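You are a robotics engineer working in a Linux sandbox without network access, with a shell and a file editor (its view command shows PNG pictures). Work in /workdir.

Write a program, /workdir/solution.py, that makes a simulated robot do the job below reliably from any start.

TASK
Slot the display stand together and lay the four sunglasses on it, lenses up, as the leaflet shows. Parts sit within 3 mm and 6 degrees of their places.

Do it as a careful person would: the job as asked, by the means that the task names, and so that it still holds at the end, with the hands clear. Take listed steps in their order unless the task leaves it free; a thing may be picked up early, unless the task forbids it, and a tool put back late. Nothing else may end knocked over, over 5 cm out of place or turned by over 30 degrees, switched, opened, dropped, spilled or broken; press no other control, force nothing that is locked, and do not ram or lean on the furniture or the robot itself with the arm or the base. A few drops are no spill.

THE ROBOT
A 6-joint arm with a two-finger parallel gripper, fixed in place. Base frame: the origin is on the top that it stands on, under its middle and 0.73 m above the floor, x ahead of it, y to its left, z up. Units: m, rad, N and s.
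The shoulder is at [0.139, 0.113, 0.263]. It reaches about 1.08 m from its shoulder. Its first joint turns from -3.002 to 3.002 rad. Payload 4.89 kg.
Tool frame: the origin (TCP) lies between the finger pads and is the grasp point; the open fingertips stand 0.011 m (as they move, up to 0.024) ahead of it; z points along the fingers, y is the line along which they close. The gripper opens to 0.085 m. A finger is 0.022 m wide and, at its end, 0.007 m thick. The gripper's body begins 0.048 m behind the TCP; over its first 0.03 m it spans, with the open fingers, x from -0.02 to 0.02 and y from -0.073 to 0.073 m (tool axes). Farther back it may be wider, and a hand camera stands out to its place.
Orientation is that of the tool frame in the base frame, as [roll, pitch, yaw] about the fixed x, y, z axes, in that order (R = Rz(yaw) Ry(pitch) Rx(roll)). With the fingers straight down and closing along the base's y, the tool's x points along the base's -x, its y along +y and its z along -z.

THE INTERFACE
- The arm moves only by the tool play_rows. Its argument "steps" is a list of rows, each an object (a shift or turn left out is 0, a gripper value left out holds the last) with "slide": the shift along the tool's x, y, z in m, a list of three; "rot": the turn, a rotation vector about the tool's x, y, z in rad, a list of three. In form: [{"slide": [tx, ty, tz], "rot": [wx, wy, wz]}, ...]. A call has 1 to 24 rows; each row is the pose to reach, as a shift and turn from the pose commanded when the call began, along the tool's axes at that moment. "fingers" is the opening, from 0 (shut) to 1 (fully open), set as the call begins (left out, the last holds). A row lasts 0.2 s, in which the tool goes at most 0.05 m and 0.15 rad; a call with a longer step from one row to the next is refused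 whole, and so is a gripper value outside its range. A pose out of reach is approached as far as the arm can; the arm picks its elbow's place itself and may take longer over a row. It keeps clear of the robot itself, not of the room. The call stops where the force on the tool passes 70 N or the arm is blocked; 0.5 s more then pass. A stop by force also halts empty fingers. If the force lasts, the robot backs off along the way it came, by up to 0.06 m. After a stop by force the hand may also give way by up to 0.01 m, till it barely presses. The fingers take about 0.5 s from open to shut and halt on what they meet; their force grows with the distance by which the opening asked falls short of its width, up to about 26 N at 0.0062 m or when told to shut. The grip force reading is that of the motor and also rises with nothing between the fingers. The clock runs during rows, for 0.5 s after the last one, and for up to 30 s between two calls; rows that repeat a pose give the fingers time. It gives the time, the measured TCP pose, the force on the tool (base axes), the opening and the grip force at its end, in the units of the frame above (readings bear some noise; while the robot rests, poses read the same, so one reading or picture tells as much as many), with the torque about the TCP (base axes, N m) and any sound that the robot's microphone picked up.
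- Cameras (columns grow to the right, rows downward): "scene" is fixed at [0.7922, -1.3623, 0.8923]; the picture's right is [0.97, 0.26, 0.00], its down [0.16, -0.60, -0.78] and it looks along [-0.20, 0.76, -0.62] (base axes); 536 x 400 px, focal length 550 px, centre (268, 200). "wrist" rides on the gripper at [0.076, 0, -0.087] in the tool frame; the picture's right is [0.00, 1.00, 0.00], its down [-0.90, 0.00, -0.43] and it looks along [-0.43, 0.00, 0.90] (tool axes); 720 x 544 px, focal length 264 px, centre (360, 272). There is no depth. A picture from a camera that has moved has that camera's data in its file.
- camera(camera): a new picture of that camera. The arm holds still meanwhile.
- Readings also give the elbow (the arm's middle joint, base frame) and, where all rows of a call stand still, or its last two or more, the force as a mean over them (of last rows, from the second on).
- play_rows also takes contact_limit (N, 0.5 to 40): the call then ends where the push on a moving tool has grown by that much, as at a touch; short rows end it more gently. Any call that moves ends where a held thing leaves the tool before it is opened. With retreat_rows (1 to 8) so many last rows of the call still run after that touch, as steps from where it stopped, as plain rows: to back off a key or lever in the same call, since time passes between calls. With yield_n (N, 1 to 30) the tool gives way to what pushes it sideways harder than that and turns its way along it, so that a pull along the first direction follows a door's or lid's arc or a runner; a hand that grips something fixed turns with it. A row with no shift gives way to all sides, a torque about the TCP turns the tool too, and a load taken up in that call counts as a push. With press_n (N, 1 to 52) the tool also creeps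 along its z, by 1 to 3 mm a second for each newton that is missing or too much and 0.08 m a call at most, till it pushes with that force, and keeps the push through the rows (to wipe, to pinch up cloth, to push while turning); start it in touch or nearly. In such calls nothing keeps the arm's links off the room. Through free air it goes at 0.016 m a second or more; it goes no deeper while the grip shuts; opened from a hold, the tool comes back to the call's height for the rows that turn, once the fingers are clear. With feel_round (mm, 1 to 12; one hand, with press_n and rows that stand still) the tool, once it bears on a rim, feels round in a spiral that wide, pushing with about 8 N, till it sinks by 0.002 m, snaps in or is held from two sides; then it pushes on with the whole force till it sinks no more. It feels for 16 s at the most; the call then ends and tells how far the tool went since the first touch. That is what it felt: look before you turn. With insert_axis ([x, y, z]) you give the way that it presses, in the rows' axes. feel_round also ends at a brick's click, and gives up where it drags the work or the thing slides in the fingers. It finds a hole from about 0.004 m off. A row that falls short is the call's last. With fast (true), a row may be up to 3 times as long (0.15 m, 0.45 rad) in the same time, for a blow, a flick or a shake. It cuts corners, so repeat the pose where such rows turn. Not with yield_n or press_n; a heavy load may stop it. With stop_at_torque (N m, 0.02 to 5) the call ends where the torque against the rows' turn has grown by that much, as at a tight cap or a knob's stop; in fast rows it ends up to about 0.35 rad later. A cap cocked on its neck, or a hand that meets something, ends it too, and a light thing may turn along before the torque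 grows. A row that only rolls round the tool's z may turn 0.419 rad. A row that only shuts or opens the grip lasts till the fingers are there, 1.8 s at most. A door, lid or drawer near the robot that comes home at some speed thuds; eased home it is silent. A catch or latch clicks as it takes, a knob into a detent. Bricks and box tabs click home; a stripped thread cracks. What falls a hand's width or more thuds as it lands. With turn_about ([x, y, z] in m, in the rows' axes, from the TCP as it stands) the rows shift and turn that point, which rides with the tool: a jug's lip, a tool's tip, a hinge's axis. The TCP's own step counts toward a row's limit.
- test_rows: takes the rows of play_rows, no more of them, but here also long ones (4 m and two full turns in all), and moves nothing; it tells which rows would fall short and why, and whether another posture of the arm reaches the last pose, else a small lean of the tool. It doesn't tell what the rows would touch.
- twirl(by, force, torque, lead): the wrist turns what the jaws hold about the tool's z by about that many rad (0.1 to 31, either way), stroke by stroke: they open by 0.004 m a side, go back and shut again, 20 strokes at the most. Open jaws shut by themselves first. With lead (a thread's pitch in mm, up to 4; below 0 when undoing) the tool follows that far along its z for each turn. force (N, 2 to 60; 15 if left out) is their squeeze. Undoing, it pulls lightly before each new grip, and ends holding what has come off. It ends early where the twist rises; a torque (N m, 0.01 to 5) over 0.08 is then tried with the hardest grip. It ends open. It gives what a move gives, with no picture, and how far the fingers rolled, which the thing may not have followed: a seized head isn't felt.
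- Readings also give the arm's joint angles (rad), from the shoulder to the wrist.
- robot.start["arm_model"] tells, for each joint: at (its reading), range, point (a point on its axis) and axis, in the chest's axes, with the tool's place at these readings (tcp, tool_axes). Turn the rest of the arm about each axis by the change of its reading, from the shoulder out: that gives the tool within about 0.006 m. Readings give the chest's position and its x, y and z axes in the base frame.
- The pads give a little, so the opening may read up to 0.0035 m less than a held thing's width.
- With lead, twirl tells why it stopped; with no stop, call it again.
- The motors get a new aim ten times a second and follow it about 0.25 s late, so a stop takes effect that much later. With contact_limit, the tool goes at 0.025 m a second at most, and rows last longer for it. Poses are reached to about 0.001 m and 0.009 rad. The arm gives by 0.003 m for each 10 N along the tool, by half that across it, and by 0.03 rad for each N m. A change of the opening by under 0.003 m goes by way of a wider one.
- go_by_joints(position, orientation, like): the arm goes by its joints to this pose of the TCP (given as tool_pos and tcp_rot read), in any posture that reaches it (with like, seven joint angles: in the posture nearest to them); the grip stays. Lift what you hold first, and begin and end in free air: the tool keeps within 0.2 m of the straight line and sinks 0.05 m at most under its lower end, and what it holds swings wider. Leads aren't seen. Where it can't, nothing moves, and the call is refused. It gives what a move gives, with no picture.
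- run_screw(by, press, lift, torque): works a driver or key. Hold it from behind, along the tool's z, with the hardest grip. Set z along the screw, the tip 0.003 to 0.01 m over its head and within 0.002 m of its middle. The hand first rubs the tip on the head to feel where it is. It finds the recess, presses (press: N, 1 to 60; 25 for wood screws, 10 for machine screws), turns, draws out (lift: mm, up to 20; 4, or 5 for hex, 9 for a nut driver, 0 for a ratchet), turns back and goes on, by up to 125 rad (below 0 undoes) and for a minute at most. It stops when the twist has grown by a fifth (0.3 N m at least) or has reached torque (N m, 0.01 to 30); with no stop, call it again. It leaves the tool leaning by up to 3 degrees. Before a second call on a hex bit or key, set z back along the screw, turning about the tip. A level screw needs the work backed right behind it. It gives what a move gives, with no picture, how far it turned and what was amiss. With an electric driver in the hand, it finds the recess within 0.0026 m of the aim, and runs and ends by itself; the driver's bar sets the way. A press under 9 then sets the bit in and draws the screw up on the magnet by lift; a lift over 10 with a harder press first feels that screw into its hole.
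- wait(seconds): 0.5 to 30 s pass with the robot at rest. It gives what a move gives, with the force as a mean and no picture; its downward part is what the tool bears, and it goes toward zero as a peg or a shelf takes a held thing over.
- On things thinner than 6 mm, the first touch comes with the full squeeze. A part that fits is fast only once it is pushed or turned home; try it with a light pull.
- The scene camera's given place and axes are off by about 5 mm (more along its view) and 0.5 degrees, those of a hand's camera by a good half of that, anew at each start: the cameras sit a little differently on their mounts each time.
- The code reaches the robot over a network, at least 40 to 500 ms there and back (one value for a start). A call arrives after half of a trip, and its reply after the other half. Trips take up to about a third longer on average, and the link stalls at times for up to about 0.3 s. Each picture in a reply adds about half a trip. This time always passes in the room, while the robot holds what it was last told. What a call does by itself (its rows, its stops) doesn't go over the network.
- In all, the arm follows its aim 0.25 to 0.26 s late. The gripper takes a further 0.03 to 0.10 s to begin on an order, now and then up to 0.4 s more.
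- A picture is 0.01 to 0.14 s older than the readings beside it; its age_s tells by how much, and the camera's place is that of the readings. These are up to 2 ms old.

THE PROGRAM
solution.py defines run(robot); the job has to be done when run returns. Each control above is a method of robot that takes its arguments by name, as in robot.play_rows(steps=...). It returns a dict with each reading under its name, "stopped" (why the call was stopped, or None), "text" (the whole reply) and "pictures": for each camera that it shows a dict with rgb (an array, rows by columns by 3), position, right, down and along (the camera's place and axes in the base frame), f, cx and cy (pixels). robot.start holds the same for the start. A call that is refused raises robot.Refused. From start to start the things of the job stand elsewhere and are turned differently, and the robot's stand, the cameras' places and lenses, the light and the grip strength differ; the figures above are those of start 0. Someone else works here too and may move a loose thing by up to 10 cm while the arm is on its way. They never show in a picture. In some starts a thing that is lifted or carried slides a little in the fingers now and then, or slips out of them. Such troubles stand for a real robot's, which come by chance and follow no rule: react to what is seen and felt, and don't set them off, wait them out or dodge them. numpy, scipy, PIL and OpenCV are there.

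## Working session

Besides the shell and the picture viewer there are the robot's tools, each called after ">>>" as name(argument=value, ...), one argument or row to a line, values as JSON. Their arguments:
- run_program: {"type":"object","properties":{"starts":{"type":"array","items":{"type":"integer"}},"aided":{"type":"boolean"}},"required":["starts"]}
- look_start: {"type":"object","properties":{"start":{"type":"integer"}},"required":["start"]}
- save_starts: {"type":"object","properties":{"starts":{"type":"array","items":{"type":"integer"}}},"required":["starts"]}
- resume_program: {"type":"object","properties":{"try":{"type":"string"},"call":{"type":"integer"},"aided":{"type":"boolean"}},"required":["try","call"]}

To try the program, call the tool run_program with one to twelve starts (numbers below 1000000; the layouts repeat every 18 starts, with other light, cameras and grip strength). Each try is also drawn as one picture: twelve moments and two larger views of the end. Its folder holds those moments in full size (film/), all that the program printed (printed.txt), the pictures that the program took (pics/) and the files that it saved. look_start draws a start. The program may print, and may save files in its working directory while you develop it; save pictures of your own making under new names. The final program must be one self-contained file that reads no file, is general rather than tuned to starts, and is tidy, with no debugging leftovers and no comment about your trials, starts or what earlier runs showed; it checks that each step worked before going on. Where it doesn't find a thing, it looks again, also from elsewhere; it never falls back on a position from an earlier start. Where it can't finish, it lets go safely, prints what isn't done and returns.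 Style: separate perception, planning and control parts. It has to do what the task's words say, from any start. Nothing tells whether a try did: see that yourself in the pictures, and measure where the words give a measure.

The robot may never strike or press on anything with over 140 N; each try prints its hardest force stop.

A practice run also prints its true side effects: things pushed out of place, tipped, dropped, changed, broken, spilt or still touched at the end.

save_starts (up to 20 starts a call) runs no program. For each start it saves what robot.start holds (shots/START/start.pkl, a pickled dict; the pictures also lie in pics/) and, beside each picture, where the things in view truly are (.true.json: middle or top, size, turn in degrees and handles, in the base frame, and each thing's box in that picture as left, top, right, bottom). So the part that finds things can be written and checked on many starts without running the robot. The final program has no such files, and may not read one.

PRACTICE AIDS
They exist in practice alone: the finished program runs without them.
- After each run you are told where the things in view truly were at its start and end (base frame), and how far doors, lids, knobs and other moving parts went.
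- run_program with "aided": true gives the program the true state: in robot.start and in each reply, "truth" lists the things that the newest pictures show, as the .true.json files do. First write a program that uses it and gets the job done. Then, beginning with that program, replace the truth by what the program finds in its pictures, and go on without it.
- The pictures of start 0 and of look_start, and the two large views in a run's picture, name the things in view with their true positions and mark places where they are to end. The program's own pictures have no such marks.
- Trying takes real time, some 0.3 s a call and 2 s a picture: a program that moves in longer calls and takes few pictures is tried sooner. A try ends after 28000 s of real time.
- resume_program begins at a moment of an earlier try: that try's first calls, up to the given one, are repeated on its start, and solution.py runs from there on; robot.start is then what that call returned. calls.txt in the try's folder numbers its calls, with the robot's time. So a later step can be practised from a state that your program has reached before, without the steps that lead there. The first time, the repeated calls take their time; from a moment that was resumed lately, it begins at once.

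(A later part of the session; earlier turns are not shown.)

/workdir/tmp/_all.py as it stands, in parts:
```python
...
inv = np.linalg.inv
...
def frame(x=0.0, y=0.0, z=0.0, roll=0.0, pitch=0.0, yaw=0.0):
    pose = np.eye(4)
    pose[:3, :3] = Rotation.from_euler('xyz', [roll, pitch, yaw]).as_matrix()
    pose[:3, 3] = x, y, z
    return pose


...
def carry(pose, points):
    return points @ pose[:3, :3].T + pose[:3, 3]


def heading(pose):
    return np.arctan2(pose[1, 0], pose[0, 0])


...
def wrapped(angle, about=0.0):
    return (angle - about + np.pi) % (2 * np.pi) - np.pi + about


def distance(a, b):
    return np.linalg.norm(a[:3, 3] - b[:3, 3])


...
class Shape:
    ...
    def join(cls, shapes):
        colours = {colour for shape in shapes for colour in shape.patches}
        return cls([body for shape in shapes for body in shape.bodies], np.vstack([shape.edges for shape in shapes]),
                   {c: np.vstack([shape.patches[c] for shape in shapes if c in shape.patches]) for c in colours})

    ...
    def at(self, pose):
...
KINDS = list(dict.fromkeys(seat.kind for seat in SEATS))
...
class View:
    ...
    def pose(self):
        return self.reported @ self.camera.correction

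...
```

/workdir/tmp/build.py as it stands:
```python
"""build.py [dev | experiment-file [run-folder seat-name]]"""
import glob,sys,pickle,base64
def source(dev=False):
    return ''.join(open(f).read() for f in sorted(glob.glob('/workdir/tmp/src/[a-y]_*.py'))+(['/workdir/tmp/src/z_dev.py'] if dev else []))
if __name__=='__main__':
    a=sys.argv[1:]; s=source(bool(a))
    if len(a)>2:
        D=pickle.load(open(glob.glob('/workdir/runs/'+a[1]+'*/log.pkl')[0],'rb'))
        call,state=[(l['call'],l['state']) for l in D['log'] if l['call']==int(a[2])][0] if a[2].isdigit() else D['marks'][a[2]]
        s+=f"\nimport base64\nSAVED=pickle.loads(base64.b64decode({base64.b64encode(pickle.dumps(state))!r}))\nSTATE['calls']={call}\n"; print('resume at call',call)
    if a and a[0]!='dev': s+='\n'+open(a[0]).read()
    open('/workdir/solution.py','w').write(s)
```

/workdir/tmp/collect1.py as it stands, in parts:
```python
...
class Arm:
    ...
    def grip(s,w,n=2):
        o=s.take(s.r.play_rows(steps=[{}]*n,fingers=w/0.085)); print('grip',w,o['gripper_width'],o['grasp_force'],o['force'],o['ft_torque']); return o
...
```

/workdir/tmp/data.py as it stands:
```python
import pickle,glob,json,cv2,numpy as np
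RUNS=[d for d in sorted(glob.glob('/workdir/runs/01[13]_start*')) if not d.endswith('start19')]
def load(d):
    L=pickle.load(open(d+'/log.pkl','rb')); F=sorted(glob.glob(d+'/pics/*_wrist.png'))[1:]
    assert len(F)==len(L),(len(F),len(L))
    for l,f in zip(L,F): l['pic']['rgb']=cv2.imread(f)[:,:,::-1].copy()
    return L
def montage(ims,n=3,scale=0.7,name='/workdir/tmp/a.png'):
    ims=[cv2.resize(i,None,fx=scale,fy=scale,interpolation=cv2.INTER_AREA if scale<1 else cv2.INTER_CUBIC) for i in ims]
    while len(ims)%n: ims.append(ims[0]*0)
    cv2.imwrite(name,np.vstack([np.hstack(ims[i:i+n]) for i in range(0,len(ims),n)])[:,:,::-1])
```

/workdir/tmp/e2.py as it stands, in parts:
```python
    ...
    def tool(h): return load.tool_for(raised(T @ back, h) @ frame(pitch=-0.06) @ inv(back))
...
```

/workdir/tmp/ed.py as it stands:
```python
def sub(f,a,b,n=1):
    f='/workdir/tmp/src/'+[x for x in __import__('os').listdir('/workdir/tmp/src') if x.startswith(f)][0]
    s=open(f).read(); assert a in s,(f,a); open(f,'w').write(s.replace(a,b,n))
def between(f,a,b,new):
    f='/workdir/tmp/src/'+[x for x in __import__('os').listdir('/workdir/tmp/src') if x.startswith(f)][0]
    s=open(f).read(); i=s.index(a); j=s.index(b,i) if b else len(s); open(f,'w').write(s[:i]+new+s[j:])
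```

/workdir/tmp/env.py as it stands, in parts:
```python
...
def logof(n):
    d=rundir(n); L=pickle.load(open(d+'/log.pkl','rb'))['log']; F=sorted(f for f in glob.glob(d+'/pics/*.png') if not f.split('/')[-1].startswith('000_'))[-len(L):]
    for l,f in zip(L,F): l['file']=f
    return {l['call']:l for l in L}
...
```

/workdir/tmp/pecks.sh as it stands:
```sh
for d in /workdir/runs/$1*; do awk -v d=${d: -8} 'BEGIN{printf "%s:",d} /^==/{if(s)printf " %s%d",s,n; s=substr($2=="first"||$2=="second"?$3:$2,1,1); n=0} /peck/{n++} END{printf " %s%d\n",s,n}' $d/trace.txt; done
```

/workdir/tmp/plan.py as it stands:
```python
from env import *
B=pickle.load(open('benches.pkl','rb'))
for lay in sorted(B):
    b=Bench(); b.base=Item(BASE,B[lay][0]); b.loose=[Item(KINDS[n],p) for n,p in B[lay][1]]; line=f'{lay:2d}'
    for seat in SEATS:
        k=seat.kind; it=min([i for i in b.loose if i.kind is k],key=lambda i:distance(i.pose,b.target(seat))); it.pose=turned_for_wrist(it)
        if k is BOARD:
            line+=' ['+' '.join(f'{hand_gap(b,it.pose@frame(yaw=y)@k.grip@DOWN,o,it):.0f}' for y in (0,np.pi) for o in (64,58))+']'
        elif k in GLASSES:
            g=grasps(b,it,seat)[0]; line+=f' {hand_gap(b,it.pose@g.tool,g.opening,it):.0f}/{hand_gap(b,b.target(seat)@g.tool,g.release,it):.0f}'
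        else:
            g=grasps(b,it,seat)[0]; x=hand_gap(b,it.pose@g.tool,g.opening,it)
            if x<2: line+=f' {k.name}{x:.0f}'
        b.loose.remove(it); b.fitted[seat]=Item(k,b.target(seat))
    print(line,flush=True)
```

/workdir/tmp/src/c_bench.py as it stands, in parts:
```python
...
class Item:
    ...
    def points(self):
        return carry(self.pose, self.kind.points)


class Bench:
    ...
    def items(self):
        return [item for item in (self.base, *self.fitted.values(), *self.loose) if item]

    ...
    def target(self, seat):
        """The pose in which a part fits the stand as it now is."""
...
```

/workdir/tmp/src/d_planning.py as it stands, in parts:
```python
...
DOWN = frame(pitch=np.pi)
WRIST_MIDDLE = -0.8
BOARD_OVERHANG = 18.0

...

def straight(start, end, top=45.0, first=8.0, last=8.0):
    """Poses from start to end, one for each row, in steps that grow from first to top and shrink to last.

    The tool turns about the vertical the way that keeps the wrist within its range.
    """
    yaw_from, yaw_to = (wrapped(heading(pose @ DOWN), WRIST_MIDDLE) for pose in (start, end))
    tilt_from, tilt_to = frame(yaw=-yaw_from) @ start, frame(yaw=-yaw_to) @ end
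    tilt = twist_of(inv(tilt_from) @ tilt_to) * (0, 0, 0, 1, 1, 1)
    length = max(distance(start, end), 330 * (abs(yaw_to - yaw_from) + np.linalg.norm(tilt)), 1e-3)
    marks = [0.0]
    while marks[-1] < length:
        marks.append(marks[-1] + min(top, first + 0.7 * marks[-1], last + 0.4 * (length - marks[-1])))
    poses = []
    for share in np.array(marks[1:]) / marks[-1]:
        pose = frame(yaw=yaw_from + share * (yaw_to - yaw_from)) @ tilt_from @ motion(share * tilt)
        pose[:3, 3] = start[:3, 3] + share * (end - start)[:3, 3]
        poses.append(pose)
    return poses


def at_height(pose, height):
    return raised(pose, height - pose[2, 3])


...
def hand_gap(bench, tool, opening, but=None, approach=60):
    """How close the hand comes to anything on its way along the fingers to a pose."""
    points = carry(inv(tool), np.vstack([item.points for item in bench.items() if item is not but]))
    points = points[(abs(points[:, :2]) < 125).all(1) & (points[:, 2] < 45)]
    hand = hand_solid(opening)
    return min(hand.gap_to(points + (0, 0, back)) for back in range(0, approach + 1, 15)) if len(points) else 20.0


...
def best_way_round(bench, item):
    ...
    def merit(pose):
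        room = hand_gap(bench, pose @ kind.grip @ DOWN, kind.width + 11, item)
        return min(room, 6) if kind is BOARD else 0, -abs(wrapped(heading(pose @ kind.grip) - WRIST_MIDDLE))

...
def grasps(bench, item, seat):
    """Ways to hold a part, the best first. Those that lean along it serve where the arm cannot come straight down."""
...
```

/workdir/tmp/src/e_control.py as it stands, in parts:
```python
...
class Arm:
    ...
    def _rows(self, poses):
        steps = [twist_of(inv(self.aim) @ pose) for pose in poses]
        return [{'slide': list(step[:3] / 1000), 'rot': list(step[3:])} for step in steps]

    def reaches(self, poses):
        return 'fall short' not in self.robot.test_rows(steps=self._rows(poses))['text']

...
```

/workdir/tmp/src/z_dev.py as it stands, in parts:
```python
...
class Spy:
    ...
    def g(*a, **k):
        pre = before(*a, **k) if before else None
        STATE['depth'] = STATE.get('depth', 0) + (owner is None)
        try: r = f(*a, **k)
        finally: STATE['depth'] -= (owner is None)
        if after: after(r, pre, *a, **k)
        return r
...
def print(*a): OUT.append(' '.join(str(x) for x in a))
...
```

```bash
cd /workdir/tmp; cat > p2.py <<'E'
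from ed import *
sub('d','WRIST_MIDDLE = -0.8\n','SHOULDER = 139, 113\n')
sub('d','''def straight(start''','''def wrist_angle(tool):
    """How far the last joint is turned from the middle of its range, which is almost a full turn."""
    return wrapped(heading(tool @ DOWN) - bearing(tool))


def bearing(tool):
    return np.arctan2(tool[1, 3] - SHOULDER[1], tool[0, 3] - SHOULDER[0])


def straight(start''')
sub('d','''    yaw_from, yaw_to = (wrapped(heading(pose @ DOWN), WRIST_MIDDLE) for pose in (start, end))
''','''    yaw_from, yaw_to = (bearing(pose) + wrist_angle(pose) for pose in (start, end))
    if abs(wrapped(yaw_to - yaw_from)) < 0.15 and distance(start, end) < 50:
        yaw_to = wrapped(yaw_to, yaw_from)
''')
sub('d','-abs(wrapped(heading(pose @ kind.grip) - WRIST_MIDDLE))','-abs(wrist_angle(pose @ kind.grip @ DOWN))')
sub('e','''        return 'fall short' not in self.robot.test_rows(steps=self._rows(poses))['text']''','''        """Tells whether the arm can go through the poses, coming to the first from the height that it is at."""
        over = at_height(poses[0], max(self.aim[2, 3], poses[0][2, 3]))
        rows = self._rows(straight(self.aim, over, 300, 300, 300) + poses)
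        text = self.robot.test_rows(steps=rows)['text']
        return not any(f'row {len(rows) - k}' in text for k in range(len(poses))) if 'fall short' in text else True''')
E
python3 p2.py; grep -rh "fall short" ../runs/*/trace.txt ../runs/*/printed.txt | head -3 | cut -c1-900
```

```text
would fall short: row 3 (row 3: the arm would meet the robot's body; short by 0.19 m and 0.0 rad; no clear posture reaches the last pose from here)
```

```bash
cd /workdir/tmp; cat > p2.py <<'E'
from ed import *
between('e','''        rows = self._rows(straight(self.aim, over, 300''','''    def _play''','''        rows = self._rows(straight(self.aim, over, 300, 300, 300) + poses)
        return 'fall short' not in self.robot.test_rows(steps=rows)['text']

''')
E
python3 p2.py; sed -i 's/it.pose=turned_for_wrist(it)/it.pose=best_way_round(b,it)/' plan.py; python3 - <<'E'
import re
s=open('/workdir/tmp/plan.py').read()
s=s.replace("""            g=grasps(b,it,seat)[0]; line+=f' {hand_gap(b,it.pose@g.tool,g.opening,it):.0f}/{hand_gap(b,b.target(seat)@g.tool,g.release,it):.0f}'""","""            t=time.time(); G=grasps(b,it,seat); g=G[0]; line+=f' {len(G)}:{int(g.tool[0,3])}:{hand_gap(b,it.pose@g.tool,g.opening,it):.0f}/{hand_gap(b,b.target(seat)@g.tool,g.release,it):.0f} {time.time()-t:.0f}s'""")
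s=s.replace("""            line+=' ['+' '.join(f'{hand_gap(b,it.pose@frame(yaw=y)@k.grip@DOWN,o,it):.0f}' for y in (0,np.pi) for o in (64,58))+']'""","            pass")
s=s.replace("sorted(B):","sorted(B)[:6]:")
open('/workdir/tmp/plan.py','w').write(s)
E
time python3 plan.py; python3 build.py dev
```

```text
 0 80:33:28/2 2s 63:33:4/2 3s 80:33:26/2 4s 26:33:20/2 2s
 1 80:33:18/2 2s 59:33:12/2 3s 71:33:12/2 4s 26:33:104/2 2s
 2 80:33:11/2 2s 43:33:4/2 4s 80:33:34/2 3s 26:33:20/2 2s
 3 80:33:38/2 2s 71:33:18/2 4s 72:33:15/2 4s 26:33:20/2 2s
 4 80:33:63/2 2s 34:33:7/2 4s 80:33:21/2 4s 26:33:20/2 2s
 5 80:33:28/2 2s 71:33:17/2 3s 80:33:40/2 3s 26:33:20/2 2s
real	1m4.945s
user	0m56.425s
sys	0m8.472s
```

>>> run_program(
  starts=[46,47,48,49,50,51,52,53],
  aided=true,
)

```text
start 46: the program ran to its end; ended at 994 s after 586 calls; force stops 0; side effects: none; picture: runs/032_start46/film.png
truly, at the start (base frame, m): stand base middle [0.363, -0.394, 0.009], turned 91.0 degrees; stepped cheek middle [0.374, -0.066, 0.057], turned 85.0 degrees; forked post middle [0.547, -0.074, 0.075], turned 85.0 degrees; stepped cheek middle [0.378, -0.03, 0.057], turned 85.0 degrees; forked post middle [0.553, -0.018, 0.075], turned 85.0 degrees; mirror sign middle [0.399, 0.006, 0.054], turned 175.0 degrees; front rail middle [0.482, -0.706, 0.018], turned -180.0 degrees; shelf board middle [0.478, -0.611, 0.015], turned 180.0 degrees; white sunglasses middle [0.469, -0.15, 0.013], turned -179.0 degrees; front rail middle [0.31, -0.707, 0.018], turned -180.0 degrees; shelf board middle [0.292, -0.611, 0.015], turned 180.0 degrees; green sunglasses middle [0.3, -0.245, 0.013], turned -176.0 degrees; front rail middle [0.482, -0.67, 0.018], turned -180.0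 degrees; shelf board middle [0.478, -0.531, 0.015], turned 180.0 degrees; purple sunglasses middle [0.502, -0.219, 0.013], turned -172.0 degrees; front rail middle [0.31, -0.671, 0.018], turned -180.0 degrees
truly, at the end (base frame, m): stand base middle [0.363, -0.394, 0.009], turned 91.0 degrees; stepped cheek middle [0.372, -0.344, 0.057], turned 92.0 degrees; forked post middle [0.228, -0.326, 0.076], turned 92.0 degrees; stepped cheek middle [0.375, -0.444, 0.057], turned 92.0 degrees; forked post middle [0.232, -0.47, 0.076], turned 92.0 degrees; mirror sign middle [0.231, -0.398, 0.172], turned 92.0 degrees; front rail middle [0.306, -0.396, 0.104], turned 92.0 degrees; shelf board middle [0.276, -0.397, 0.107], turned 92.0 degrees; white sunglasses middle [0.465, -0.393, 0.057], turned 90.0 degrees; front rail middle [0.368, -0.395, 0.082], turned 92.0 degrees; shelf board middle [0.339, -0.395, 0.085], turned 92.0 degrees; green sunglasses middle [0.402, -0.394, 0.079], turned 91.0 degrees; front rail middle [0.494, -0.391, 0.038], turned 92.0 degrees; shelf board middle [0.465, -0.392, 0.041], turned 92.0 degrees; purple sunglasses middle [0.339, -0.395, 0.101], turned 91.0 degrees; front rail middle [0.431, -0.393, 0.06], turned 92.0 degrees
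yellow sunglasses: the yellow sunglasses is out of reach
yellow sunglasses: the yellow sunglasses is out of reach
yellow sunglasses: the yellow sunglasses is out of reach
yellow sunglasses: the yellow sunglasses is out of reach
yellow sunglasses: the yellow sunglasses is out of reach
yellow sunglasses: the yellow sunglasses is out of reach
Not done: yellow sunglasses
end calls 586 clock 994.1 cpu 100

start 47: the program ran to its end; ended at 907 s after 610 calls; force stops 0; side effects: none; picture: runs/032_start47/film.png
truly, at the start (base frame, m): stand base middle [0.347, -0.384, 0.009], turned 92.0 degrees; stepped cheek middle [0.328, -0.071, 0.057], turned 87.0 degrees; forked post middle [0.501, -0.074, 0.075], turned 87.0 degrees; stepped cheek middle [0.33, -0.035, 0.057], turned 87.0 degrees; forked post middle [0.504, -0.018, 0.075], turned 87.0 degrees; mirror sign middle [0.35, 0.001, 0.054], turned 177.0 degrees; front rail middle [0.394, -0.707, 0.018], turned -178.0 degrees; shelf board middle [0.428, -0.602, 0.015], turned -179.0 degrees; white sunglasses middle [0.433, -0.168, 0.013], turned 179.0 degrees; front rail middle [0.222, -0.714, 0.018], turned -178.0 degrees; shelf board middle [0.242, -0.606, 0.015], turned -179.0 degrees; green sunglasses middle [0.22, -0.25, 0.013], turned 179.0 degrees; front rail middle [0.392, -0.671, 0.018], turned -178.0 degrees; shelf board middle [0.426, -0.522, 0.015], turned -179.0 degrees; purple sunglasses middle [0.414, -0.237, 0.013], turned -176.0 degrees; front rail middle [0.22, -0.678, 0.018], turned -178.0 degrees
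truly, at the end (base frame, m): stand base middle [0.346, -0.384, 0.009], turned 92.0 degrees; stepped cheek middle [0.354, -0.333, 0.057], turned 92.0 degrees; forked post middle [0.21, -0.317, 0.076], turned 92.0 degrees; stepped cheek middle [0.358, -0.433, 0.057], turned 92.0 degrees; forked post middle [0.216, -0.461, 0.076], turned 92.0 degrees; mirror sign middle [0.213, -0.39, 0.172], turned 93.0 degrees; front rail middle [0.413, -0.381, 0.06], turned 93.0 degrees; shelf board middle [0.258, -0.387, 0.107], turned 92.0 degrees; white sunglasses middle [0.448, -0.38, 0.057], turned 92.0 degrees; front rail middle [0.288, -0.386, 0.104], turned 92.0 degrees; shelf board middle [0.321, -0.385, 0.085], turned 92.0 degrees; green sunglasses middle [0.385, -0.383, 0.079], turned 92.0 degrees; front rail middle [0.476, -0.379, 0.038], turned 92.0 degrees; shelf board middle [0.447, -0.38, 0.041], turned 92.0 degrees; purple sunglasses middle [0.322, -0.386, 0.101], turned 92.0 degrees; front rail middle [0.35, -0.384, 0.082], turned 92.0 degrees
yellow sunglasses: the yellow sunglasses is out of reach
yellow sunglasses: the yellow sunglasses is out of reach
yellow sunglasses: the yellow sunglasses is out of reach
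yellow sunglasses: the yellow sunglasses is out of reach
yellow sunglasses: the yellow sunglasses is out of reach
yellow sunglasses: the yellow sunglasses is out of reach
Not done: yellow sunglasses
end calls 610 clock 907.1 cpu 102

start 48: the program ran to its end; ended at 1083 s after 566 calls; force stops 0; side effects: stand green is still touched; stand green does not stay where it was left; picture: runs/032_start48/film.png
truly, at the start (base frame, m): stand base middle [0.398, -0.443, 0.009], turned 88.0 degrees; stepped cheek middle [0.363, -0.123, 0.057], turned 94.0 degrees; forked post middle [0.535, -0.103, 0.075], turned 94.0 degrees; stepped cheek middle [0.36, -0.087, 0.057], turned 94.0 degrees; forked post middle [0.531, -0.048, 0.075], turned 94.0 degrees; mirror sign middle [0.376, -0.048, 0.054], turned -176.0 degrees; front rail middle [0.493, -0.763, 0.018], turned -180.0 degrees; shelf board middle [0.528, -0.661, 0.015], turned 180.0 degrees; white sunglasses middle [0.508, -0.212, 0.013], turned -179.0 degrees; front rail middle [0.321, -0.764, 0.018], turned -180.0 degrees; shelf board middle [0.342, -0.661, 0.015], turned 180.0 degrees; green sunglasses middle [0.333, -0.277, 0.013], turned -180.0 degrees; front rail middle [0.493, -0.727, 0.018], turned -180.0 degrees; shelf board middle [0.528, -0.581, 0.015], turned 180.0 degrees; purple sunglasses middle [0.506, -0.283, 0.013], turned -170.0 degrees; front rail middle [0.321, -0.728, 0.018], turned -180.0 degrees
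truly, at the end (base frame, m): stand base middle [0.397, -0.443, 0.009], turned 88.0 degrees; stepped cheek middle [0.408, -0.393, 0.057], turned 88.0 degrees; forked post middle [0.266, -0.367, 0.076], turned 88.0 degrees; stepped cheek middle [0.406, -0.493, 0.057], turned 88.0 degrees; forked post middle [0.262, -0.511, 0.076], turned 88.0 degrees; mirror sign middle [0.264, -0.44, 0.172], turned 88.0 degrees; front rail middle [0.338, -0.442, 0.104], turned 88.0 degrees; shelf board middle [0.31, -0.44, 0.107], turned 88.0 degrees; white sunglasses middle [0.498, -0.445, 0.057], turned 90.0 degrees; front rail middle [0.402, -0.443, 0.082], turned 88.0 degrees; shelf board middle [0.372, -0.442, 0.085], turned 88.0 degrees; green sunglasses middle [0.471, -0.405, 0.317], turned 6.0 degrees; front rail middle [0.527, -0.446, 0.038], turned 88.0 degrees; shelf board middle [0.498, -0.446, 0.041], turned 88.0 degrees; purple sunglasses middle [0.506, -0.283, 0.013], turned -170.0 degrees; front rail middle [0.465, -0.445, 0.06], turned 88.0 degrees
green sunglasses: the green sunglasses does not go in
green sunglasses: the green sunglasses does not go in
green sunglasses: the green sunglasses does not go in
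green sunglasses: the green sunglasses slipped out of the fingers
green sunglasses: no green sunglasses was found
green sunglasses: no green sunglasses was found
Not done: green sunglasses, purple sunglasses, yellow sunglasses
end calls 566 clock 1083.2 cpu 91

start 49: the program ran to its end; ended at 420 s after 202 calls; force stops 0; side effects: none; picture: runs/032_start49/film.png
truly, at the start (base frame, m): stand base middle [0.414, -0.426, 0.009], turned 86.0 degrees; stepped cheek middle [0.303, -0.149, 0.057], turned 92.0 degrees; forked post middle [0.476, -0.134, 0.075], turned 92.0 degrees; stepped cheek middle [0.302, -0.113, 0.057], turned 92.0 degrees; forked post middle [0.474, -0.078, 0.075], turned 92.0 degrees; mirror sign middle [0.318, -0.075, 0.054], turned -178.0 degrees; front rail middle [0.511, -0.759, 0.018], turned -178.0 degrees; shelf board middle [0.54, -0.651, 0.015], turned -179.0 degrees; white sunglasses middle [0.552, -0.221, 0.013], turned 180.0 degrees; front rail middle [0.339, -0.764, 0.018], turned -178.0 degrees; shelf board middle [0.354, -0.654, 0.015], turned -179.0 degrees; green sunglasses middle [0.358, -0.284, 0.013], turned 175.0 degrees; front rail middle [0.51, -0.723, 0.018], turned -178.0 degrees; shelf board middle [0.538, -0.571, 0.015], turned -179.0 degrees; purple sunglasses middle [0.541, -0.287, 0.013], turned 179.0 degrees; front rail middle [0.338, -0.728, 0.018], turned -178.0 degrees
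truly, at the end (base frame, m): stand base middle [0.414, -0.426, 0.009], turned 86.0 degrees; stepped cheek middle [0.427, -0.377, 0.057], turned 86.0 degrees; forked post middle [0.476, -0.134, 0.075], turned 92.0 degrees; stepped cheek middle [0.421, -0.477, 0.057], turned 86.0 degrees; forked post middle [0.474, -0.078, 0.075], turned 92.0 degrees; mirror sign middle [0.318, -0.075, 0.054], turned -178.0 degrees; front rail middle [0.482, -0.431, 0.06], turned 87.0 degrees; shelf board middle [0.54, -0.651, 0.015], turned -179.0 degrees; white sunglasses middle [0.552, -0.221, 0.013], turned 180.0 degrees; front rail middle [0.419, -0.426, 0.082], turned 87.0 degrees; shelf board middle [0.354, -0.65, 0.015], turned 179.0 degrees; green sunglasses middle [0.358, -0.284, 0.013], turned 175.0 degrees; front rail middle [0.545, -0.436, 0.038], turned 86.0 degrees; shelf board middle [0.538, -0.571, 0.015], turned -179.0 degrees; purple sunglasses middle [0.541, -0.287, 0.013], turned 179.0 degrees; front rail middle [0.336, -0.693, 0.003], turned -177.0 degrees
rail of step 3: the arm was held up
rail of step 4: no rail was found
rail of step 4: no rail was found
rail of step 4: no rail was found
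rail of step 4: no rail was found
rail of step 4: no rail was found
rail of step 4: no rail was found
Not done: rail of step 4, board of step 1, board of step 2, board of step 3, board of step 4, first post, second post, sign, white sunglasses, green sunglasses, purple sunglasses, yellow sunglasses
end calls 202 clock 420.4 cpu 56

start 50: the program ran to its end; ended at 925 s after 547 calls; force stops 0; side effects: none; picture: runs/032_start50/film.png
truly, at the start (base frame, m): stand base middle [0.399, -0.421, 0.009], turned 91.0 degrees; stepped cheek middle [0.347, -0.127, 0.057], turned 91.0 degrees; forked post middle [0.52, -0.116, 0.075], turned 91.0 degrees; stepped cheek middle [0.347, -0.091, 0.057], turned 91.0 degrees; forked post middle [0.519, -0.06, 0.075], turned 91.0 degrees; mirror sign middle [0.364, -0.053, 0.054], turned -179.0 degrees; front rail middle [0.532, -0.761, 0.018], turned 179.0 degrees; shelf board middle [0.547, -0.643, 0.015], turned -176.0 degrees; white sunglasses middle [0.511, -0.203, 0.013], turned -169.0 degrees; front rail middle [0.36, -0.758, 0.018], turned 179.0 degrees; shelf board middle [0.361, -0.656, 0.015], turned -176.0 degrees; green sunglasses middle [0.346, -0.29, 0.013], turned -179.0 degrees; front rail middle [0.532, -0.725, 0.018], turned 179.0 degrees; shelf board middle [0.541, -0.563, 0.015], turned -176.0 degrees; purple sunglasses middle [0.503, -0.294, 0.013], turned 180.0 degrees; front rail middle [0.36, -0.722, 0.018], turned 179.0 degrees
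truly, at the end (base frame, m): stand base middle [0.395, -0.42, 0.009], turned 91.0 degrees; stepped cheek middle [0.404, -0.37, 0.057], turned 91.0 degrees; forked post middle [0.52, -0.116, 0.075], turned 91.0 degrees; stepped cheek middle [0.406, -0.47, 0.057], turned 91.0 degrees; forked post middle [0.519, -0.06, 0.075], turned 91.0 degrees; mirror sign middle [0.364, -0.053, 0.054], turned -179.0 degrees; front rail middle [0.532, -0.76, 0.018], turned 179.0 degrees; shelf board middle [0.547, -0.643, 0.015], turned -176.0 degrees; white sunglasses middle [0.511, -0.203, 0.013], turned -169.0 degrees; front rail middle [0.36, -0.758, 0.018], turned 179.0 degrees; shelf board middle [0.361, -0.656, 0.015], turned -176.0 degrees; green sunglasses middle [0.346, -0.29, 0.013], turned -179.0 degrees; front rail middle [0.525, -0.417, 0.038], turned 92.0 degrees; shelf board middle [0.541, -0.563, 0.015], turned -176.0 degrees; purple sunglasses middle [0.503, -0.294, 0.013], turned 180.0 degrees; front rail middle [0.361, -0.721, 0.018], turned 179.0 degrees
rail of step 2: the rail does not go in
rail of step 2: the rail does not go in
rail of step 2: the rail does not go in
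rail of step 2: the rail does not go in
rail of step 2: the rail does not go in
rail of step 2: the rail does not go in
Not done: rail of step 2, rail of step 3, rail of step 4, board of step 1, board of step 2, board of step 3, board of step 4, first post, second post, sign, white sunglasses, green sunglasses, purple sunglasses, yellow sunglasses
end calls 547 clock 924.7 cpu 56

start 51: the program ran to its end; ended at 964 s after 498 calls; force stops 0; side effects: none; picture: runs/032_start51/film.png
truly, at the start (base frame, m): stand base middle [0.426, -0.436, 0.009], turned 89.0 degrees; stepped cheek middle [0.305, -0.118, 0.057], turned 98.0 degrees; forked post middle [0.475, -0.086, 0.075], turned 98.0 degrees; stepped cheek middle [0.3, -0.083, 0.057], turned 98.0 degrees; forked post middle [0.467, -0.031, 0.075], turned 98.0 degrees; mirror sign middle [0.312, -0.043, 0.054], turned -172.0 degrees; front rail middle [0.486, -0.754, 0.018], turned -178.0 degrees; shelf board middle [0.478, -0.661, 0.015], turned 180.0 degrees; white sunglasses middle [0.487, -0.218, 0.013], turned -165.0 degrees; front rail middle [0.314, -0.761, 0.018], turned -178.0 degrees; shelf board middle [0.292, -0.661, 0.015], turned 180.0 degrees; green sunglasses middle [0.312, -0.279, 0.013], turned -174.0 degrees; front rail middle [0.484, -0.718, 0.018], turned -178.0 degrees; shelf board middle [0.478, -0.581, 0.015], turned 180.0 degrees; purple sunglasses middle [0.469, -0.306, 0.013], turned -179.0 degrees; front rail middle [0.312, -0.725, 0.018], turned -178.0 degrees
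truly, at the end (base frame, m): stand base middle [0.426, -0.436, 0.009], turned 89.0 degrees; stepped cheek middle [0.437, -0.387, 0.057], turned 89.0 degrees; forked post middle [0.295, -0.361, 0.076], turned 89.0 degrees; stepped cheek middle [0.436, -0.487, 0.057], turned 89.0 degrees; forked post middle [0.292, -0.505, 0.076], turned 89.0 degrees; mirror sign middle [0.293, -0.433, 0.172], turned 89.0 degrees; front rail middle [0.494, -0.438, 0.06], turned 89.0 degrees; shelf board middle [0.402, -0.436, 0.085], turned 89.0 degrees; white sunglasses middle [0.528, -0.439, 0.057], turned 88.0 degrees; front rail middle [0.368, -0.435, 0.104], turned 89.0 degrees; shelf board middle [0.339, -0.434, 0.107], turned 89.0 degrees; green sunglasses middle [0.465, -0.438, 0.079], turned 88.0 degrees; front rail middle [0.557, -0.44, 0.038], turned 89.0 degrees; shelf board middle [0.528, -0.439, 0.041], turned -91.0 degrees; purple sunglasses middle [0.402, -0.436, 0.101], turned 88.0 degrees; front rail middle [0.431, -0.437, 0.082], turned 89.0 degrees
The stand is complete.
end calls 498 clock 964.2 cpu 84

start 52: the program ran to its end; ended at 634 s after 364 calls; force stops 0; side effects: none; picture: runs/032_start52/film.png
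truly, at the start (base frame, m): stand base middle [0.434, -0.446, 0.009], turned 91.0 degrees; stepped cheek middle [0.316, -0.132, 0.057], turned 90.0 degrees; forked post middle [0.489, -0.124, 0.075], turned 90.0 degrees; stepped cheek middle [0.316, -0.096, 0.057], turned 90.0 degrees; forked post middle [0.489, -0.068, 0.075], turned 90.0 degrees; mirror sign middle [0.334, -0.059, 0.054], turned -180.0 degrees; front rail middle [0.501, -0.767, 0.018], turned 178.0 degrees; shelf board middle [0.528, -0.661, 0.015], turned 180.0 degrees; white sunglasses middle [0.518, -0.184, 0.013], turned 179.0 degrees; front rail middle [0.329, -0.76, 0.018], turned 178.0 degrees; shelf board middle [0.342, -0.661, 0.015], turned 180.0 degrees; green sunglasses middle [0.282, -0.3, 0.013], turned 161.0 degrees; front rail middle [0.503, -0.731, 0.018], turned 178.0 degrees; shelf board middle [0.528, -0.581, 0.015], turned 180.0 degrees; purple sunglasses middle [0.485, -0.304, 0.013], turned 177.0 degrees; front rail middle [0.331, -0.724, 0.018], turned 178.0 degrees
truly, at the end (base frame, m): stand base middle [0.434, -0.446, 0.009], turned 91.0 degrees; stepped cheek middle [0.443, -0.396, 0.057], turned 91.0 degrees; forked post middle [0.489, -0.124, 0.075], turned 90.0 degrees; stepped cheek middle [0.444, -0.496, 0.057], turned 91.0 degrees; forked post middle [0.489, -0.068, 0.075], turned 90.0 degrees; mirror sign middle [0.334, -0.059, 0.054], turned -180.0 degrees; front rail middle [0.501, -0.445, 0.06], turned 91.0 degrees; shelf board middle [0.528, -0.661, 0.015], turned 180.0 degrees; white sunglasses middle [0.518, -0.184, 0.013], turned 179.0 degrees; front rail middle [0.329, -0.76, 0.018], turned 178.0 degrees; shelf board middle [0.342, -0.661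, 0.015], turned 180.0 degrees; green sunglasses middle [0.282, -0.3, 0.013], turned 161.0 degrees; front rail middle [0.564, -0.444, 0.038], turned 91.0 degrees; shelf board middle [0.528, -0.581, 0.015], turned 180.0 degrees; purple sunglasses middle [0.485, -0.304, 0.013], turned 177.0 degrees; front rail middle [0.438, -0.446, 0.082], turned 91.0 degrees
rail of step 3: the rail slipped out of the fingers
rail of step 3: the arm was held up
rail of step 3: the rail does not go in
rail of step 3: the rail does not go in
rail of step 3: the rail does not go in
rail of step 3: the rail slipped out of the fingers
Not done: rail of step 3, rail of step 4, board of step 1, board of step 2, board of step 3, board of step 4, first post, second post, sign, white sunglasses, green sunglasses, purple sunglasses, yellow sunglasses
end calls 364 clock 634.4 cpu 56

start 53: the program ran to its end; ended at 1070 s after 454 calls; force stops 0; side effects: none; picture: runs/032_start53/film.png
truly, at the start (base frame, m): stand base middle [0.469, -0.431, 0.009], turned 84.0 degrees; stepped cheek middle [0.343, -0.132, 0.057], turned 95.0 degrees; forked post middle [0.514, -0.109, 0.075], turned 95.0 degrees; stepped cheek middle [0.339, -0.096, 0.057], turned 95.0 degrees; forked post middle [0.509, -0.053, 0.075], turned 95.0 degrees; mirror sign middle [0.354, -0.057, 0.054], turned -175.0 degrees; front rail middle [0.545, -0.765, 0.018], turned 180.0 degrees; shelf board middle [0.549, -0.672, 0.015], turned -179.0 degrees; white sunglasses middle [0.554, -0.212, 0.013], turned -169.0 degrees; front rail middle [0.373, -0.765, 0.018], turned 180.0 degrees; shelf board middle [0.363, -0.674, 0.015], turned -179.0 degrees; green sunglasses middle [0.356, -0.293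, 0.013], turned -180.0 degrees; front rail middle [0.545, -0.729, 0.018], turned 180.0 degrees; shelf board middle [0.548, -0.592, 0.015], turned -179.0 degrees; purple sunglasses middle [0.562, -0.292, 0.013], turned -179.0 degrees; front rail middle [0.373, -0.729, 0.018], turned 180.0 degrees
truly, at the end (base frame, m): stand base middle [0.469, -0.431, 0.009], turned 84.0 degrees; stepped cheek middle [0.484, -0.382, 0.057], turned 84.0 degrees; forked post middle [0.344, -0.346, 0.076], turned 84.0 degrees; stepped cheek middle [0.474, -0.481, 0.057], turned 84.0 degrees; forked post middle [0.33, -0.489, 0.076], turned 84.0 degrees; mirror sign middle [0.337, -0.417, 0.172], turned 84.0 degrees; front rail middle [0.536, -0.437, 0.06], turned 84.0 degrees; shelf board middle [0.382, -0.422, 0.107], turned 84.0 degrees; white sunglasses middle [0.569, -0.44, 0.057], turned 87.0 degrees; front rail middle [0.411, -0.425, 0.104], turned 84.0 degrees; shelf board middle [0.444, -0.428, 0.085], turned 84.0 degrees; green sunglasses middle [0.507, -0.434, 0.079], turned 84.0 degrees; front rail middle [0.599, -0.444, 0.038], turned 84.0 degrees; shelf board middle [0.57, -0.441, 0.041], turned 84.0 degrees; purple sunglasses middle [0.445, -0.427, 0.101], turned 87.0 degrees; front rail middle [0.473, -0.431, 0.082], turned 84.0 degrees
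yellow sunglasses: the fingers missed the yellow sunglasses
yellow sunglasses: no yellow sunglasses was found
yellow sunglasses: the yellow sunglasses is not where it was
yellow sunglasses: the yellow sunglasses is not where it was
yellow sunglasses: the yellow sunglasses is not where it was
yellow sunglasses: the yellow sunglasses is not where it was
Not done: yellow sunglasses
end calls 454 clock 1070.3 cpu 110
```

```bash
cd /workdir/tmp; sh pecks.sh 032; awk '/^== rail of step 3/,/^== rail of step 4/' ../runs/032_start49/trace.txt | cut -c1-260 | grep -v "^    refine" | head -40; echo; awk '/^== rail of step 3/,/^end/' ../runs/032_start52/trace.txt | cut -c1-260 | grep -v "^    refine" | head -36
```

```text
_start46: c5 c4 r4 r3 r2 r6 b1 b1 b1 b1 p3 p2 s2 w1 g1 p1 y0
_start47: c4 c4 r5 r6 r3 r3 b1 b1 b1 b1 p4 p3 s6 w1 g1 p1 y0
_start48: c5 c4 r8 r3 r3 r5 b1 b1 b1 b1 p3 p3 s2 w1 g75
_start49: c4 c5 r4 r4 r12 r0
_start50: c13 c5 r7 r180
_start51: c29 c4 r6 r4 r17 r2 b1 b1 b1 b2 p3 p4 s2 w1 g1 p1 y1 s0 w0 g0 p0 y0
_start52: c4 c4 r4 r2 r97
_start53: c4 c4 r3 r2 r4 r4 b1 b1 b1 b1 p5 p3 s2 w1 g1 p1 y0
== rail of step 3 call 110 clock 232.3 cpu 34
    search 1.00,0.99*0.99/102 0.92,0.92*0.99/100 0.98,0.95*0.93/100 0.96,0.87*0.93/104 0.71,0.70*0.99/94 [-0.5 -0.5 -0.   7.8 -0.  -2.7]
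    length 1.00,0.99*0.99/102 [-0.5 -0.5 -0.   7.9 -0.  -2.7]
    lean [ 0. -0.] 11.4 35.6
    fingers 0 6.0 [0.6 0.8 0.8]
rail of step 3: the rail slipped out of the fingers
    ! 118 ['stopped in row 2: the held thing left the tool; the commanded pose is now the measured one']
rail of step 3: the arm was held up
    search 0.94,0.93*0.99/232 0.94,0.93*0.99/232 0.73,0.72*0.89/232 0.76,0.72*0.84/232 0.78,0.73*0.82/208 [ -60.8 -394.9   -0.     0.     0.    31.1]
    search 0.99,0.98*0.99/102 0.96,0.92*0.92/102 0.96,0.92*0.92/102 0.71,0.70*0.99/96 0.71,0.70*0.99/92 [-0.4 -0.4 -0.   7.5 -0.  -1.8]
    length 0.99,0.98*0.99/102 [-0.4 -0.4 -0.   7.5 -0.  -1.8]
    lean [ 0. -0.] 67.8 35.6
    fingers 0 6.1 [-0.6 -0.3 -0.3]
    length 0.97,0.95*0.92/51 [-0.7 -0.4  0.   1.3  0.1 -0.2]
    search 0.95,0.95*0.92/53 0.98,0.98*0.85/45 [ 0.  -0.3  0.2  1.2  0.1 -0.5]
    peck 141 1 [  0.4   0.6   8.3  -2.9 -28.9  -1.4] [ 0.2 -0.4 -0.2]
    peck 143 1 [  0.2  -0.5   8.3  -2.9 -28.9  -1.4] [-0.6  0.5  0.6]
    peck 145 1 [ -0.4  -0.3   8.1  -2.8 -26.9   5.6] [-0.4 -0.3  1. ]
    peck 147 1 [  0.2  -0.1   9.3  -2.8 -28.9   3.6] [-0.7 -0.1 -0.5]
    peck 149 1 [ -0.5   0.4  10.4  -4.9 -30.9  -6.4] [-1.3 -0.2  0.5]
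    peck 151 1 [  0.8   0.1   8.3  -5.7 -30.9   7.6] [-1.1  1.   0.9]
    peck 153 1 [ -0.5  -0.8   8.3  -5.7 -30.9   7.6] [ 0.4 -0.4  0.7]
    peck 155 1 [  0.9  -0.6   8.3  -6.  -28.8 -10.4] [0.  0.6 1.1]
    peck 157 1 [ -0.6   1.2   5.4  -6.8 -28.9   5.6] [-0.4  0.   0.6]
    peck 159 1 [ -1.2   0.5   5.2  -4.6 -30.9  14.6] [0.7 0.3 0.9]
    peck 161 0 [ -0.7  -0.5   2.4  -5.  -29.8  -9.4] [-0.3  0.3 -0.5]
    peck 162 1 [ 0.2 -0.  -0.2 -2.9 -5.9 -1.4] [-0.6 -0.4  1.2]
    fingers 16 16.0 [-0.5 -0.3  0.3]
    search 0.86,0.84*0.99/176 0.86,0.84*0.99/176 [ 0.1 -0.4 -7.  -5.3  4.4 -3.9]
  placed rail of step 3 True [ 0.2  0.3 -0.  -7.3 -0.1 13.2]
== rail of step 4 call 166 clock 333.3 cpu 41

== rail of step 3 call 102 clock 222.0 cpu 33
    search 0.97,0.93*0.93/102 0.88,0.87*0.99/98 0.95,0.85*0.93/104 0.71,0.68*0.99/90 0.68,0.67*0.99/94 [-5.7 -0.3 -0.   8.2 -0.   0.9]
    length 0.99,0.96*0.99/98 [-0.3 -0.3 -0.   8.  -0.   0.7]
    lean [ 0. -0.] 11.7 36.0
    fingers 0 6.0 [0.2 0.3 0.3]
rail of step 3: the rail slipped out of the fingers
    ! 110 ['stopped in row 1: the held thing left the tool; the commanded pose is now the measured one']
rail of step 3: the arm was held up
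    search 1.00,1.00*0.99/212 1.00,0.99*0.99/215 1.00,0.99*0.99/215 0.89,0.87*0.99/208 0.88,0.85*0.99/196 [ -70.2 -390.4   -0.     0.    -0.   -38.7]
    search 0.86,0.78*0.84/331 0.85,0.78*0.84/331 0.85,0.77*0.84/331 0.85,0.77*0.84/331 0.67,0.61*0.75/289 [ 89.5 246.6   0.   -0.   -0.  -16.9]
    search 0.94,0.93*0.99/98 0.98,0.95*0.93/100 0.92,0.83*0.93/102 0.68,0.68*0.99/94 0.68,0.68*0.99/92 [-0.8 -0.  -0.   8.2 -0.   2.3]
    length 0.99,0.98*0.99/98 [-0.7 -0.  -0.   8.3 -0.   2.3]
    lean [ 0. -0.] 11.6 36.0
    fingers 0 6.2 [-0.4  0.5  0.4]
    length 1.00,0.93*0.92/56 [ 0.1  0.3  0.  -1.1 -0.  -1.9]
    search 0.95,0.86*0.92/80 0.95,0.86*0.91/84 [-2.8  0.3  1.9 -1.2 86.4 -2. ]
    peck 133 1 [ -0.5  -0.2   5.5   1.7 -30.    2.9] [-0.1  0.4  0.2]
    peck 135 1 [ -0.    0.1   5.6   1.7 -30.    2.9] [ 0.4  0.4 -0.2]
    peck 137 1 [  0.7  -0.3   5.7   0.8 -28.    8.9] [1.5 0.8 1.1]
    peck 139 1 [  0.5   0.5   5.1  -0.5 -28.    2.8] [-0.6 -1.3  1.3]
    peck 141 1 [ -0.1  -0.5   5.2   1.6 -28.   -6.1] [-0.4 -1.   0.7]
    peck 143 1 [ -0.5   0.5   4.9  -0.4 -26.    8.8] [-0.7 -0.5  0.6]
    peck 145 1 [  0.1  -0.6   4.4   2.7 -24.    3.9] [ 1.6  0.1 -0.6]
    peck 147 1 [  0.4   0.8   5.9  -0.6 -24.   -8.2] [-1.1 -0.1 -1. ]
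    peck 149 1 [ -0.5  -0.6   6.7  -0.6 -24.   -1.2] [ 0.7 -1.1 -0.2]
    peck 151 1 [ -1.2   0.2   4.4  -0.4 -23.    7.8] [0.4 0.2 0.8]
    peck 153 1 [  1.1   0.1   4.2  -0.7 -19.  -15.2] [ 0.1 -0.2  0.2]
    peck 155 1 [  0.8  -0.5   4.5   2.6 -26.   -1.1] [ 0.6 -0.4 -0.2]
    peck 157 1 [  0.2  -0.1   4.4   4.8 -25.   10.9] [0.3 0.3 0. ]
    peck 159 1 [  0.6  -0.5   5.7   9.6 -24.1  -7. ] [-0.1 -0.2 -0.1]
    peck 161 1 [ -0.1   1.2   4.3   7.6 -24.1  -6.1] [-0.9 -0.5  0.5]
    peck 163 1 [  0.5  -0.3   4.2  11.8 -24.   11. ] [ 0.5 -0.4  0.5]
    peck 165 1 [  0.6  -0.5   5.5  13.6 -25.1  -3. ] [ 1.6  0.5 -0.1]
    peck 167 1 [  0.6  -0.6   4.7   9.6 -33.1  -4. ] [0.2 0.1 0.4]
    peck 169 1 [ -0.7  -0.5   6.2  11.8 -30.   14. ] [ 1.4 -0.2 -1. ]
    peck 171 1 [ -0.1  -0.9   4.8  11.6 -28.   -1. ] [ 0.6 -0.3  0.7]
```

```bash
cd /workdir/runs; sed -n 112,121p 032_start49/calls.txt | cut -c1-300; echo; sed -n 104,113p 032_start52/calls.txt | cut -c1-300; grep -h -B6 -A2 "slipped" 028_start44/trace.txt 027*/trace.txt 025*/trace.txt | cut -c1-200 | head -60; ls 032_start49 032_start49/film
```

```text
112 237.9 s camera
113 239.1 s test_rows
114 241.4 s play_rows
115 244.2 s play_rows
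116 245.4 s play_rows
117 247.1 s play_rows
118 247.9 s play_rows
119 249.8 s play_rows
120 250.6 s play_rows
121 254.5 s play_rows

104 227.4 s camera
105 228.5 s test_rows
106 230.7 s play_rows
107 233.5 s play_rows
108 234.7 s play_rows
109 236.3 s play_rows
110 237.1 s play_rows
111 238.9 s play_rows
112 239.9 s play_rows
113 243.7 s play_rows
== rail of step 2 call 106 clock 215.5 cpu 33
    search 1.00,1.00*0.97/96 0.95,0.94*0.94/98 0.93,0.85*0.87/102 0.92,0.87*0.82/104 0.75,0.74*0.95/86 [ 0.   0.3 -0.   7.2 -0.1  0.7]
    length 1.00,1.00*0.97/96 [ 0.   0.3 -0.   7.4 -0.   0.7]
    lean [ 0. -0.] 58.5 36.2
    fingers 0 5.9 [-0.1 -0.4  0.2]
    ! 114 ['stopped in row 5: the held thing left the tool; the commanded pose is now the measured one']
rail of step 2: the rail slipped out of the fingers
    refine 0.98,0.96*0.94/3629 [ 0.8 -0.   0.   0.  -0.   0.8]
    refine 0.96,0.96*0.99/232 [-0.1  0.2 -0.   0.  -0.   1. ]
032_start49:
calls.txt
film
film.png
log.pkl
pics
printed.txt
solution.py
trace.txt

032_start49/film:
00_0s.png
01_21s.png
02_69s.png
03_88s.png
04_108s.png
05_131s.png
06_167s.png
07_200s.png
08_238s.png
09_288s.png
10_361s.png
11_420s.png
```

```bash
cd /workdir/tmp; cat > held.py <<'E'
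from env import *
import sys
for run in sys.argv[1:]:
    L=logof(run)
    for c,l in L.items():
        s=l['state']
        if not s or not s['load'] or not l['truth']: continue
        k=KINDS[s['load'][0]]; P=s['pose']@s['load'][1]; mid=carry(P,(k.points.min(0)+k.points.max(0))/2)
        t=min(l['truth'],key=lambda t:np.linalg.norm(1000*np.array(t.get('middle',[9,9,9]))-mid))
        d=inv(s['pose'])[:3,:3]@(1000*np.array(t['middle'])-mid)
        if np.linalg.norm(d)>1.5 or '-v' in sys.argv: print(run,c,k.name,d.round(1),{a:b for a,b in t.items() if a not in('middle','size','box')})
E
python3 held.py 032_start49 032_start50 032_start52 032_start48 032_start51 032_start53 032_start46 032_start47 | cut -c1-220
```

```text
Traceback (most recent call last):
  File "/workdir/tmp/held.py", line 10, in <module>
    d=inv(s['pose'])[:3,:3]@(1000*np.array(t['middle'])-mid)
                                           ~^^^^^^^^^^
KeyError: 'middle'
```

```bash
cd /workdir/tmp; awk '/^== rail of step 2/,/^end/' ../runs/032_start50/trace.txt | cut -c1-200 | grep -v "^    refine" | head -50
```

```text
== rail of step 2 call 107 clock 218.5 cpu 31
    search 0.97,0.97*0.94/105 0.89,0.89*0.99/102 0.87,0.83*0.94/106 0.71,0.70*0.99/97 0.68,0.68*0.99/100 [-5.1  0.  -0.  11.2 -0.   2.6]
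    length 1.00,1.00*0.99/101 [ 0.1  0.1 -0.  10.6 -0.   2.6]
    lean [ 0. -0.] 11.9 36.0
    fingers 0 5.9 [ 0.8 -0.2  0.4]
    length 0.88,0.88*0.91/58 [ 0.   0.5  0.1 -1.7 -0.1 -0.3]
    search 0.96,0.95*0.91/64 0.81,0.79*0.92/83 [-0.5  0.4  5.  -1.6 22.8 -0.5]
    peck 121 1 [  0.2  -0.2  11.1   2.3 -28.2  -3.6] [-0.4  0.7 -0.1]
    peck 123 1 [  0.2   0.7   8.7   2.2 -29.2  -3.6] [-0.4  0.4 -0.4]
    peck 125 1 [ -0.1   0.4   9.3   1.2 -27.2   3.3] [ 0.3  0.7 -0.5]
    peck 127 1 [ -0.1   0.4   8.7   1.2 -29.2   4.3] [ 1.8 -0.4 -0.8]
    peck 129 1 [ -0.1   0.1   8.7   2.2 -31.2  -3.6] [0.  0.6 0. ]
    peck 131 1 [ -0.4   0.5   8.5   7.4 -33.1   5.5] [ 0.   0.4 -0.6]
    peck 133 1 [ -0.7   0.2   9.   12.3 -31.2  -0.5] [ 1.1 -1.  -0.5]
    peck 135 1 [  0.2  -0.5   8.2  12.  -38.3 -17.4] [ 0.5 -0.1 -0.1]
    peck 137 1 [ -0.4  -0.3   8.5  14.2 -33.2  -6.4] [ 0.5 -0.4  0.1]
    peck 139 1 [  1.    0.3   6.7  10.4 -33.1   7.5] [0.  0.2 0.3]
    peck 141 1 [  0.5   0.5   8.4   9.2 -33.2  -6.5] [ 1.3 -0.5 -0.2]
    peck 143 1 [  1.2  -0.3   8.4   9.3 -34.2   0.5] [0.4 0.4 0. ]
    peck 145 1 [  0.    0.6   4.6  15.5 -33.1  10.6] [ 1.2 -0.9 -0.1]
    peck 147 1 [  0.1   0.5   4.7  21.3 -33.2  -0.3] [-0.1 -0.6  0.3]
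    peck 149 1 [ -0.5   0.6   4.7  21.3 -33.2   0.7] [0.6 0.4 0.8]
    peck 151 1 [ -0.2   1.    4.6  28.5 -33.   13.8] [ 0.7 -0.5  0.1]
    peck 153 1 [ -0.8   0.6   4.5  26.3 -33.2  -0.2] [-0.4 -0.5 -0.4]
    peck 155 1 [ -0.5   0.3   4.7  28.3 -31.2   0.8] [ 0.7 -0.4  0.5]
    peck 157 1 [  0.1   0.8   4.7  26.5 -33.   13.8] [ 0.8  0.  -0.1]
    peck 159 1 [ -0.5   0.3   4.7  24.4 -33.1   3.8] [ 0.6 -0.2  0.8]
    peck 161 1 [ -0.6   0.5   4.7  22.2 -31.2  -5.3] [0.1 0.6 0. ]
    peck 163 1 [ -0.    0.4   4.5  17.5 -35.1  11.7] [1.1 0.6 0.3]
    peck 165 1 [  0.    0.1   4.6  19.4 -33.1   3.7] [0.5 0.4 1.7]
    peck 167 1 [ -0.9   0.9   4.6  24.1 -33.3 -14.2] [ 0.6 -0.2  0.2]
    peck 169 1 [ -0.7   0.2   4.5  21.4 -33.1   7.7] [ 0.1  0.  -0.3]
rail of step 2: the rail does not go in
    search 0.85,0.85*0.99/694 0.85,0.85*0.99/694 0.84,0.84*0.99/744 0.84,0.84*0.99/744 0.91,0.91*0.87/562 [ -44.8 -205.9    0.     0.    -0.    68.6]
    length 0.88,0.87*0.92/58 [ 0.   0.1  0.1 -0.4 -0.1 -1.2]
    search 1.00,0.98*0.92/61 0.99,0.97*0.93/64 [-0.3  0.   6.  -0.1  4.  -0.9]
    peck 183 1 [ -0.2  -0.   13.3   5.7 -33.3   0.6] [ 0.1 -1.1  0.9]
    peck 185 1 [  1.    0.3  12.4   6.6 -33.3  -1.4] [ 1.4 -0.2 -0.6]
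    peck 187 1 [  0.7   0.6  13.9  10.7 -35.3   3.7] [0.1 0.3 0.1]
    peck 189 1 [  0.3  -0.1  13.5  17.8 -33.2   7.8] [0.6 0.2 0.7]
    peck 191 1 [ -0.6   0.8   6.5   8.5 -33.3  -6.3] [0.2 0.2 0.6]
    peck 193 1 [ -0.    0.8   6.4   9.6 -33.3  -4.3] [ 1.2  0.3 -0.1]
    peck 195 1 [ -0.3   0.4   6.3   8.7 -31.3   2.7] [0.5 0.  0.9]
    peck 197 1 [ -0.3   0.6   6.3  10.7 -31.3   2.7] [0.4 0.2 0. ]
    peck 199 1 [  0.4   0.5   6.6  15.6 -31.3  -1.2] [ 1.  -0.5  0.2]
    peck 201 1 [  0.3   0.6   7.4  21.7 -32.2   4.9] [ 0.9  0.2 -1. ]
    peck 203 1 [  0.2   0.4   7.5  21.7 -32.3   2.9] [ 1.5  1.1 -0.3]
    peck 205 1 [ -0.1   0.9   6.7  24.5 -33.4  -7. ] [ 1.  -0.4 -0.2]
    peck 207 1 [  0.1   0.3   6.4  14.7 -29.3   0.7] [ 1.3 -0.1 -0.2]
    peck 209 1 [  0.2   0.5   6.9  21.7 -29.3   3.9] [ 1.  -0.7  0.1]
```

```bash
cd /workdir/tmp; python3 - <<'E'
from env import *
L=logof('032_start50'); l=list(L.values())[12]; print(l['truth'][:4])
E
```

```text
[{'name': 'stand base', 'centre': [0.399, -0.421, 0.009], 'size': [0.18, 0.296, 0.018], 'yaw': 91.0, 'tilt': 0, 'foot_top_z': [0.0, 0.018]}, {'name': 'stepped cheek', 'centre': [0.408, -0.371, 0.057], 'size': [0.006, 0.256, 0.106], 'yaw': 91.0, 'tilt': 0, 'foot_top_z': [0.004, 0.11]}, {'name': 'forked post', 'centre': [0.52, -0.116, 0.075], 'size': [0.014, 0.014, 0.145], 'yaw': 91.0, 'tilt': 0, 'foot_top_z': [0.002, 0.147]}, {'name': 'stepped cheek', 'centre': [0.41, -0.47, 0.057], 'size': [0.006, 0.256, 0.106], 'yaw': 91.0, 'tilt': 0, 'foot_top_z': [0.004, 0.11]}]
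```

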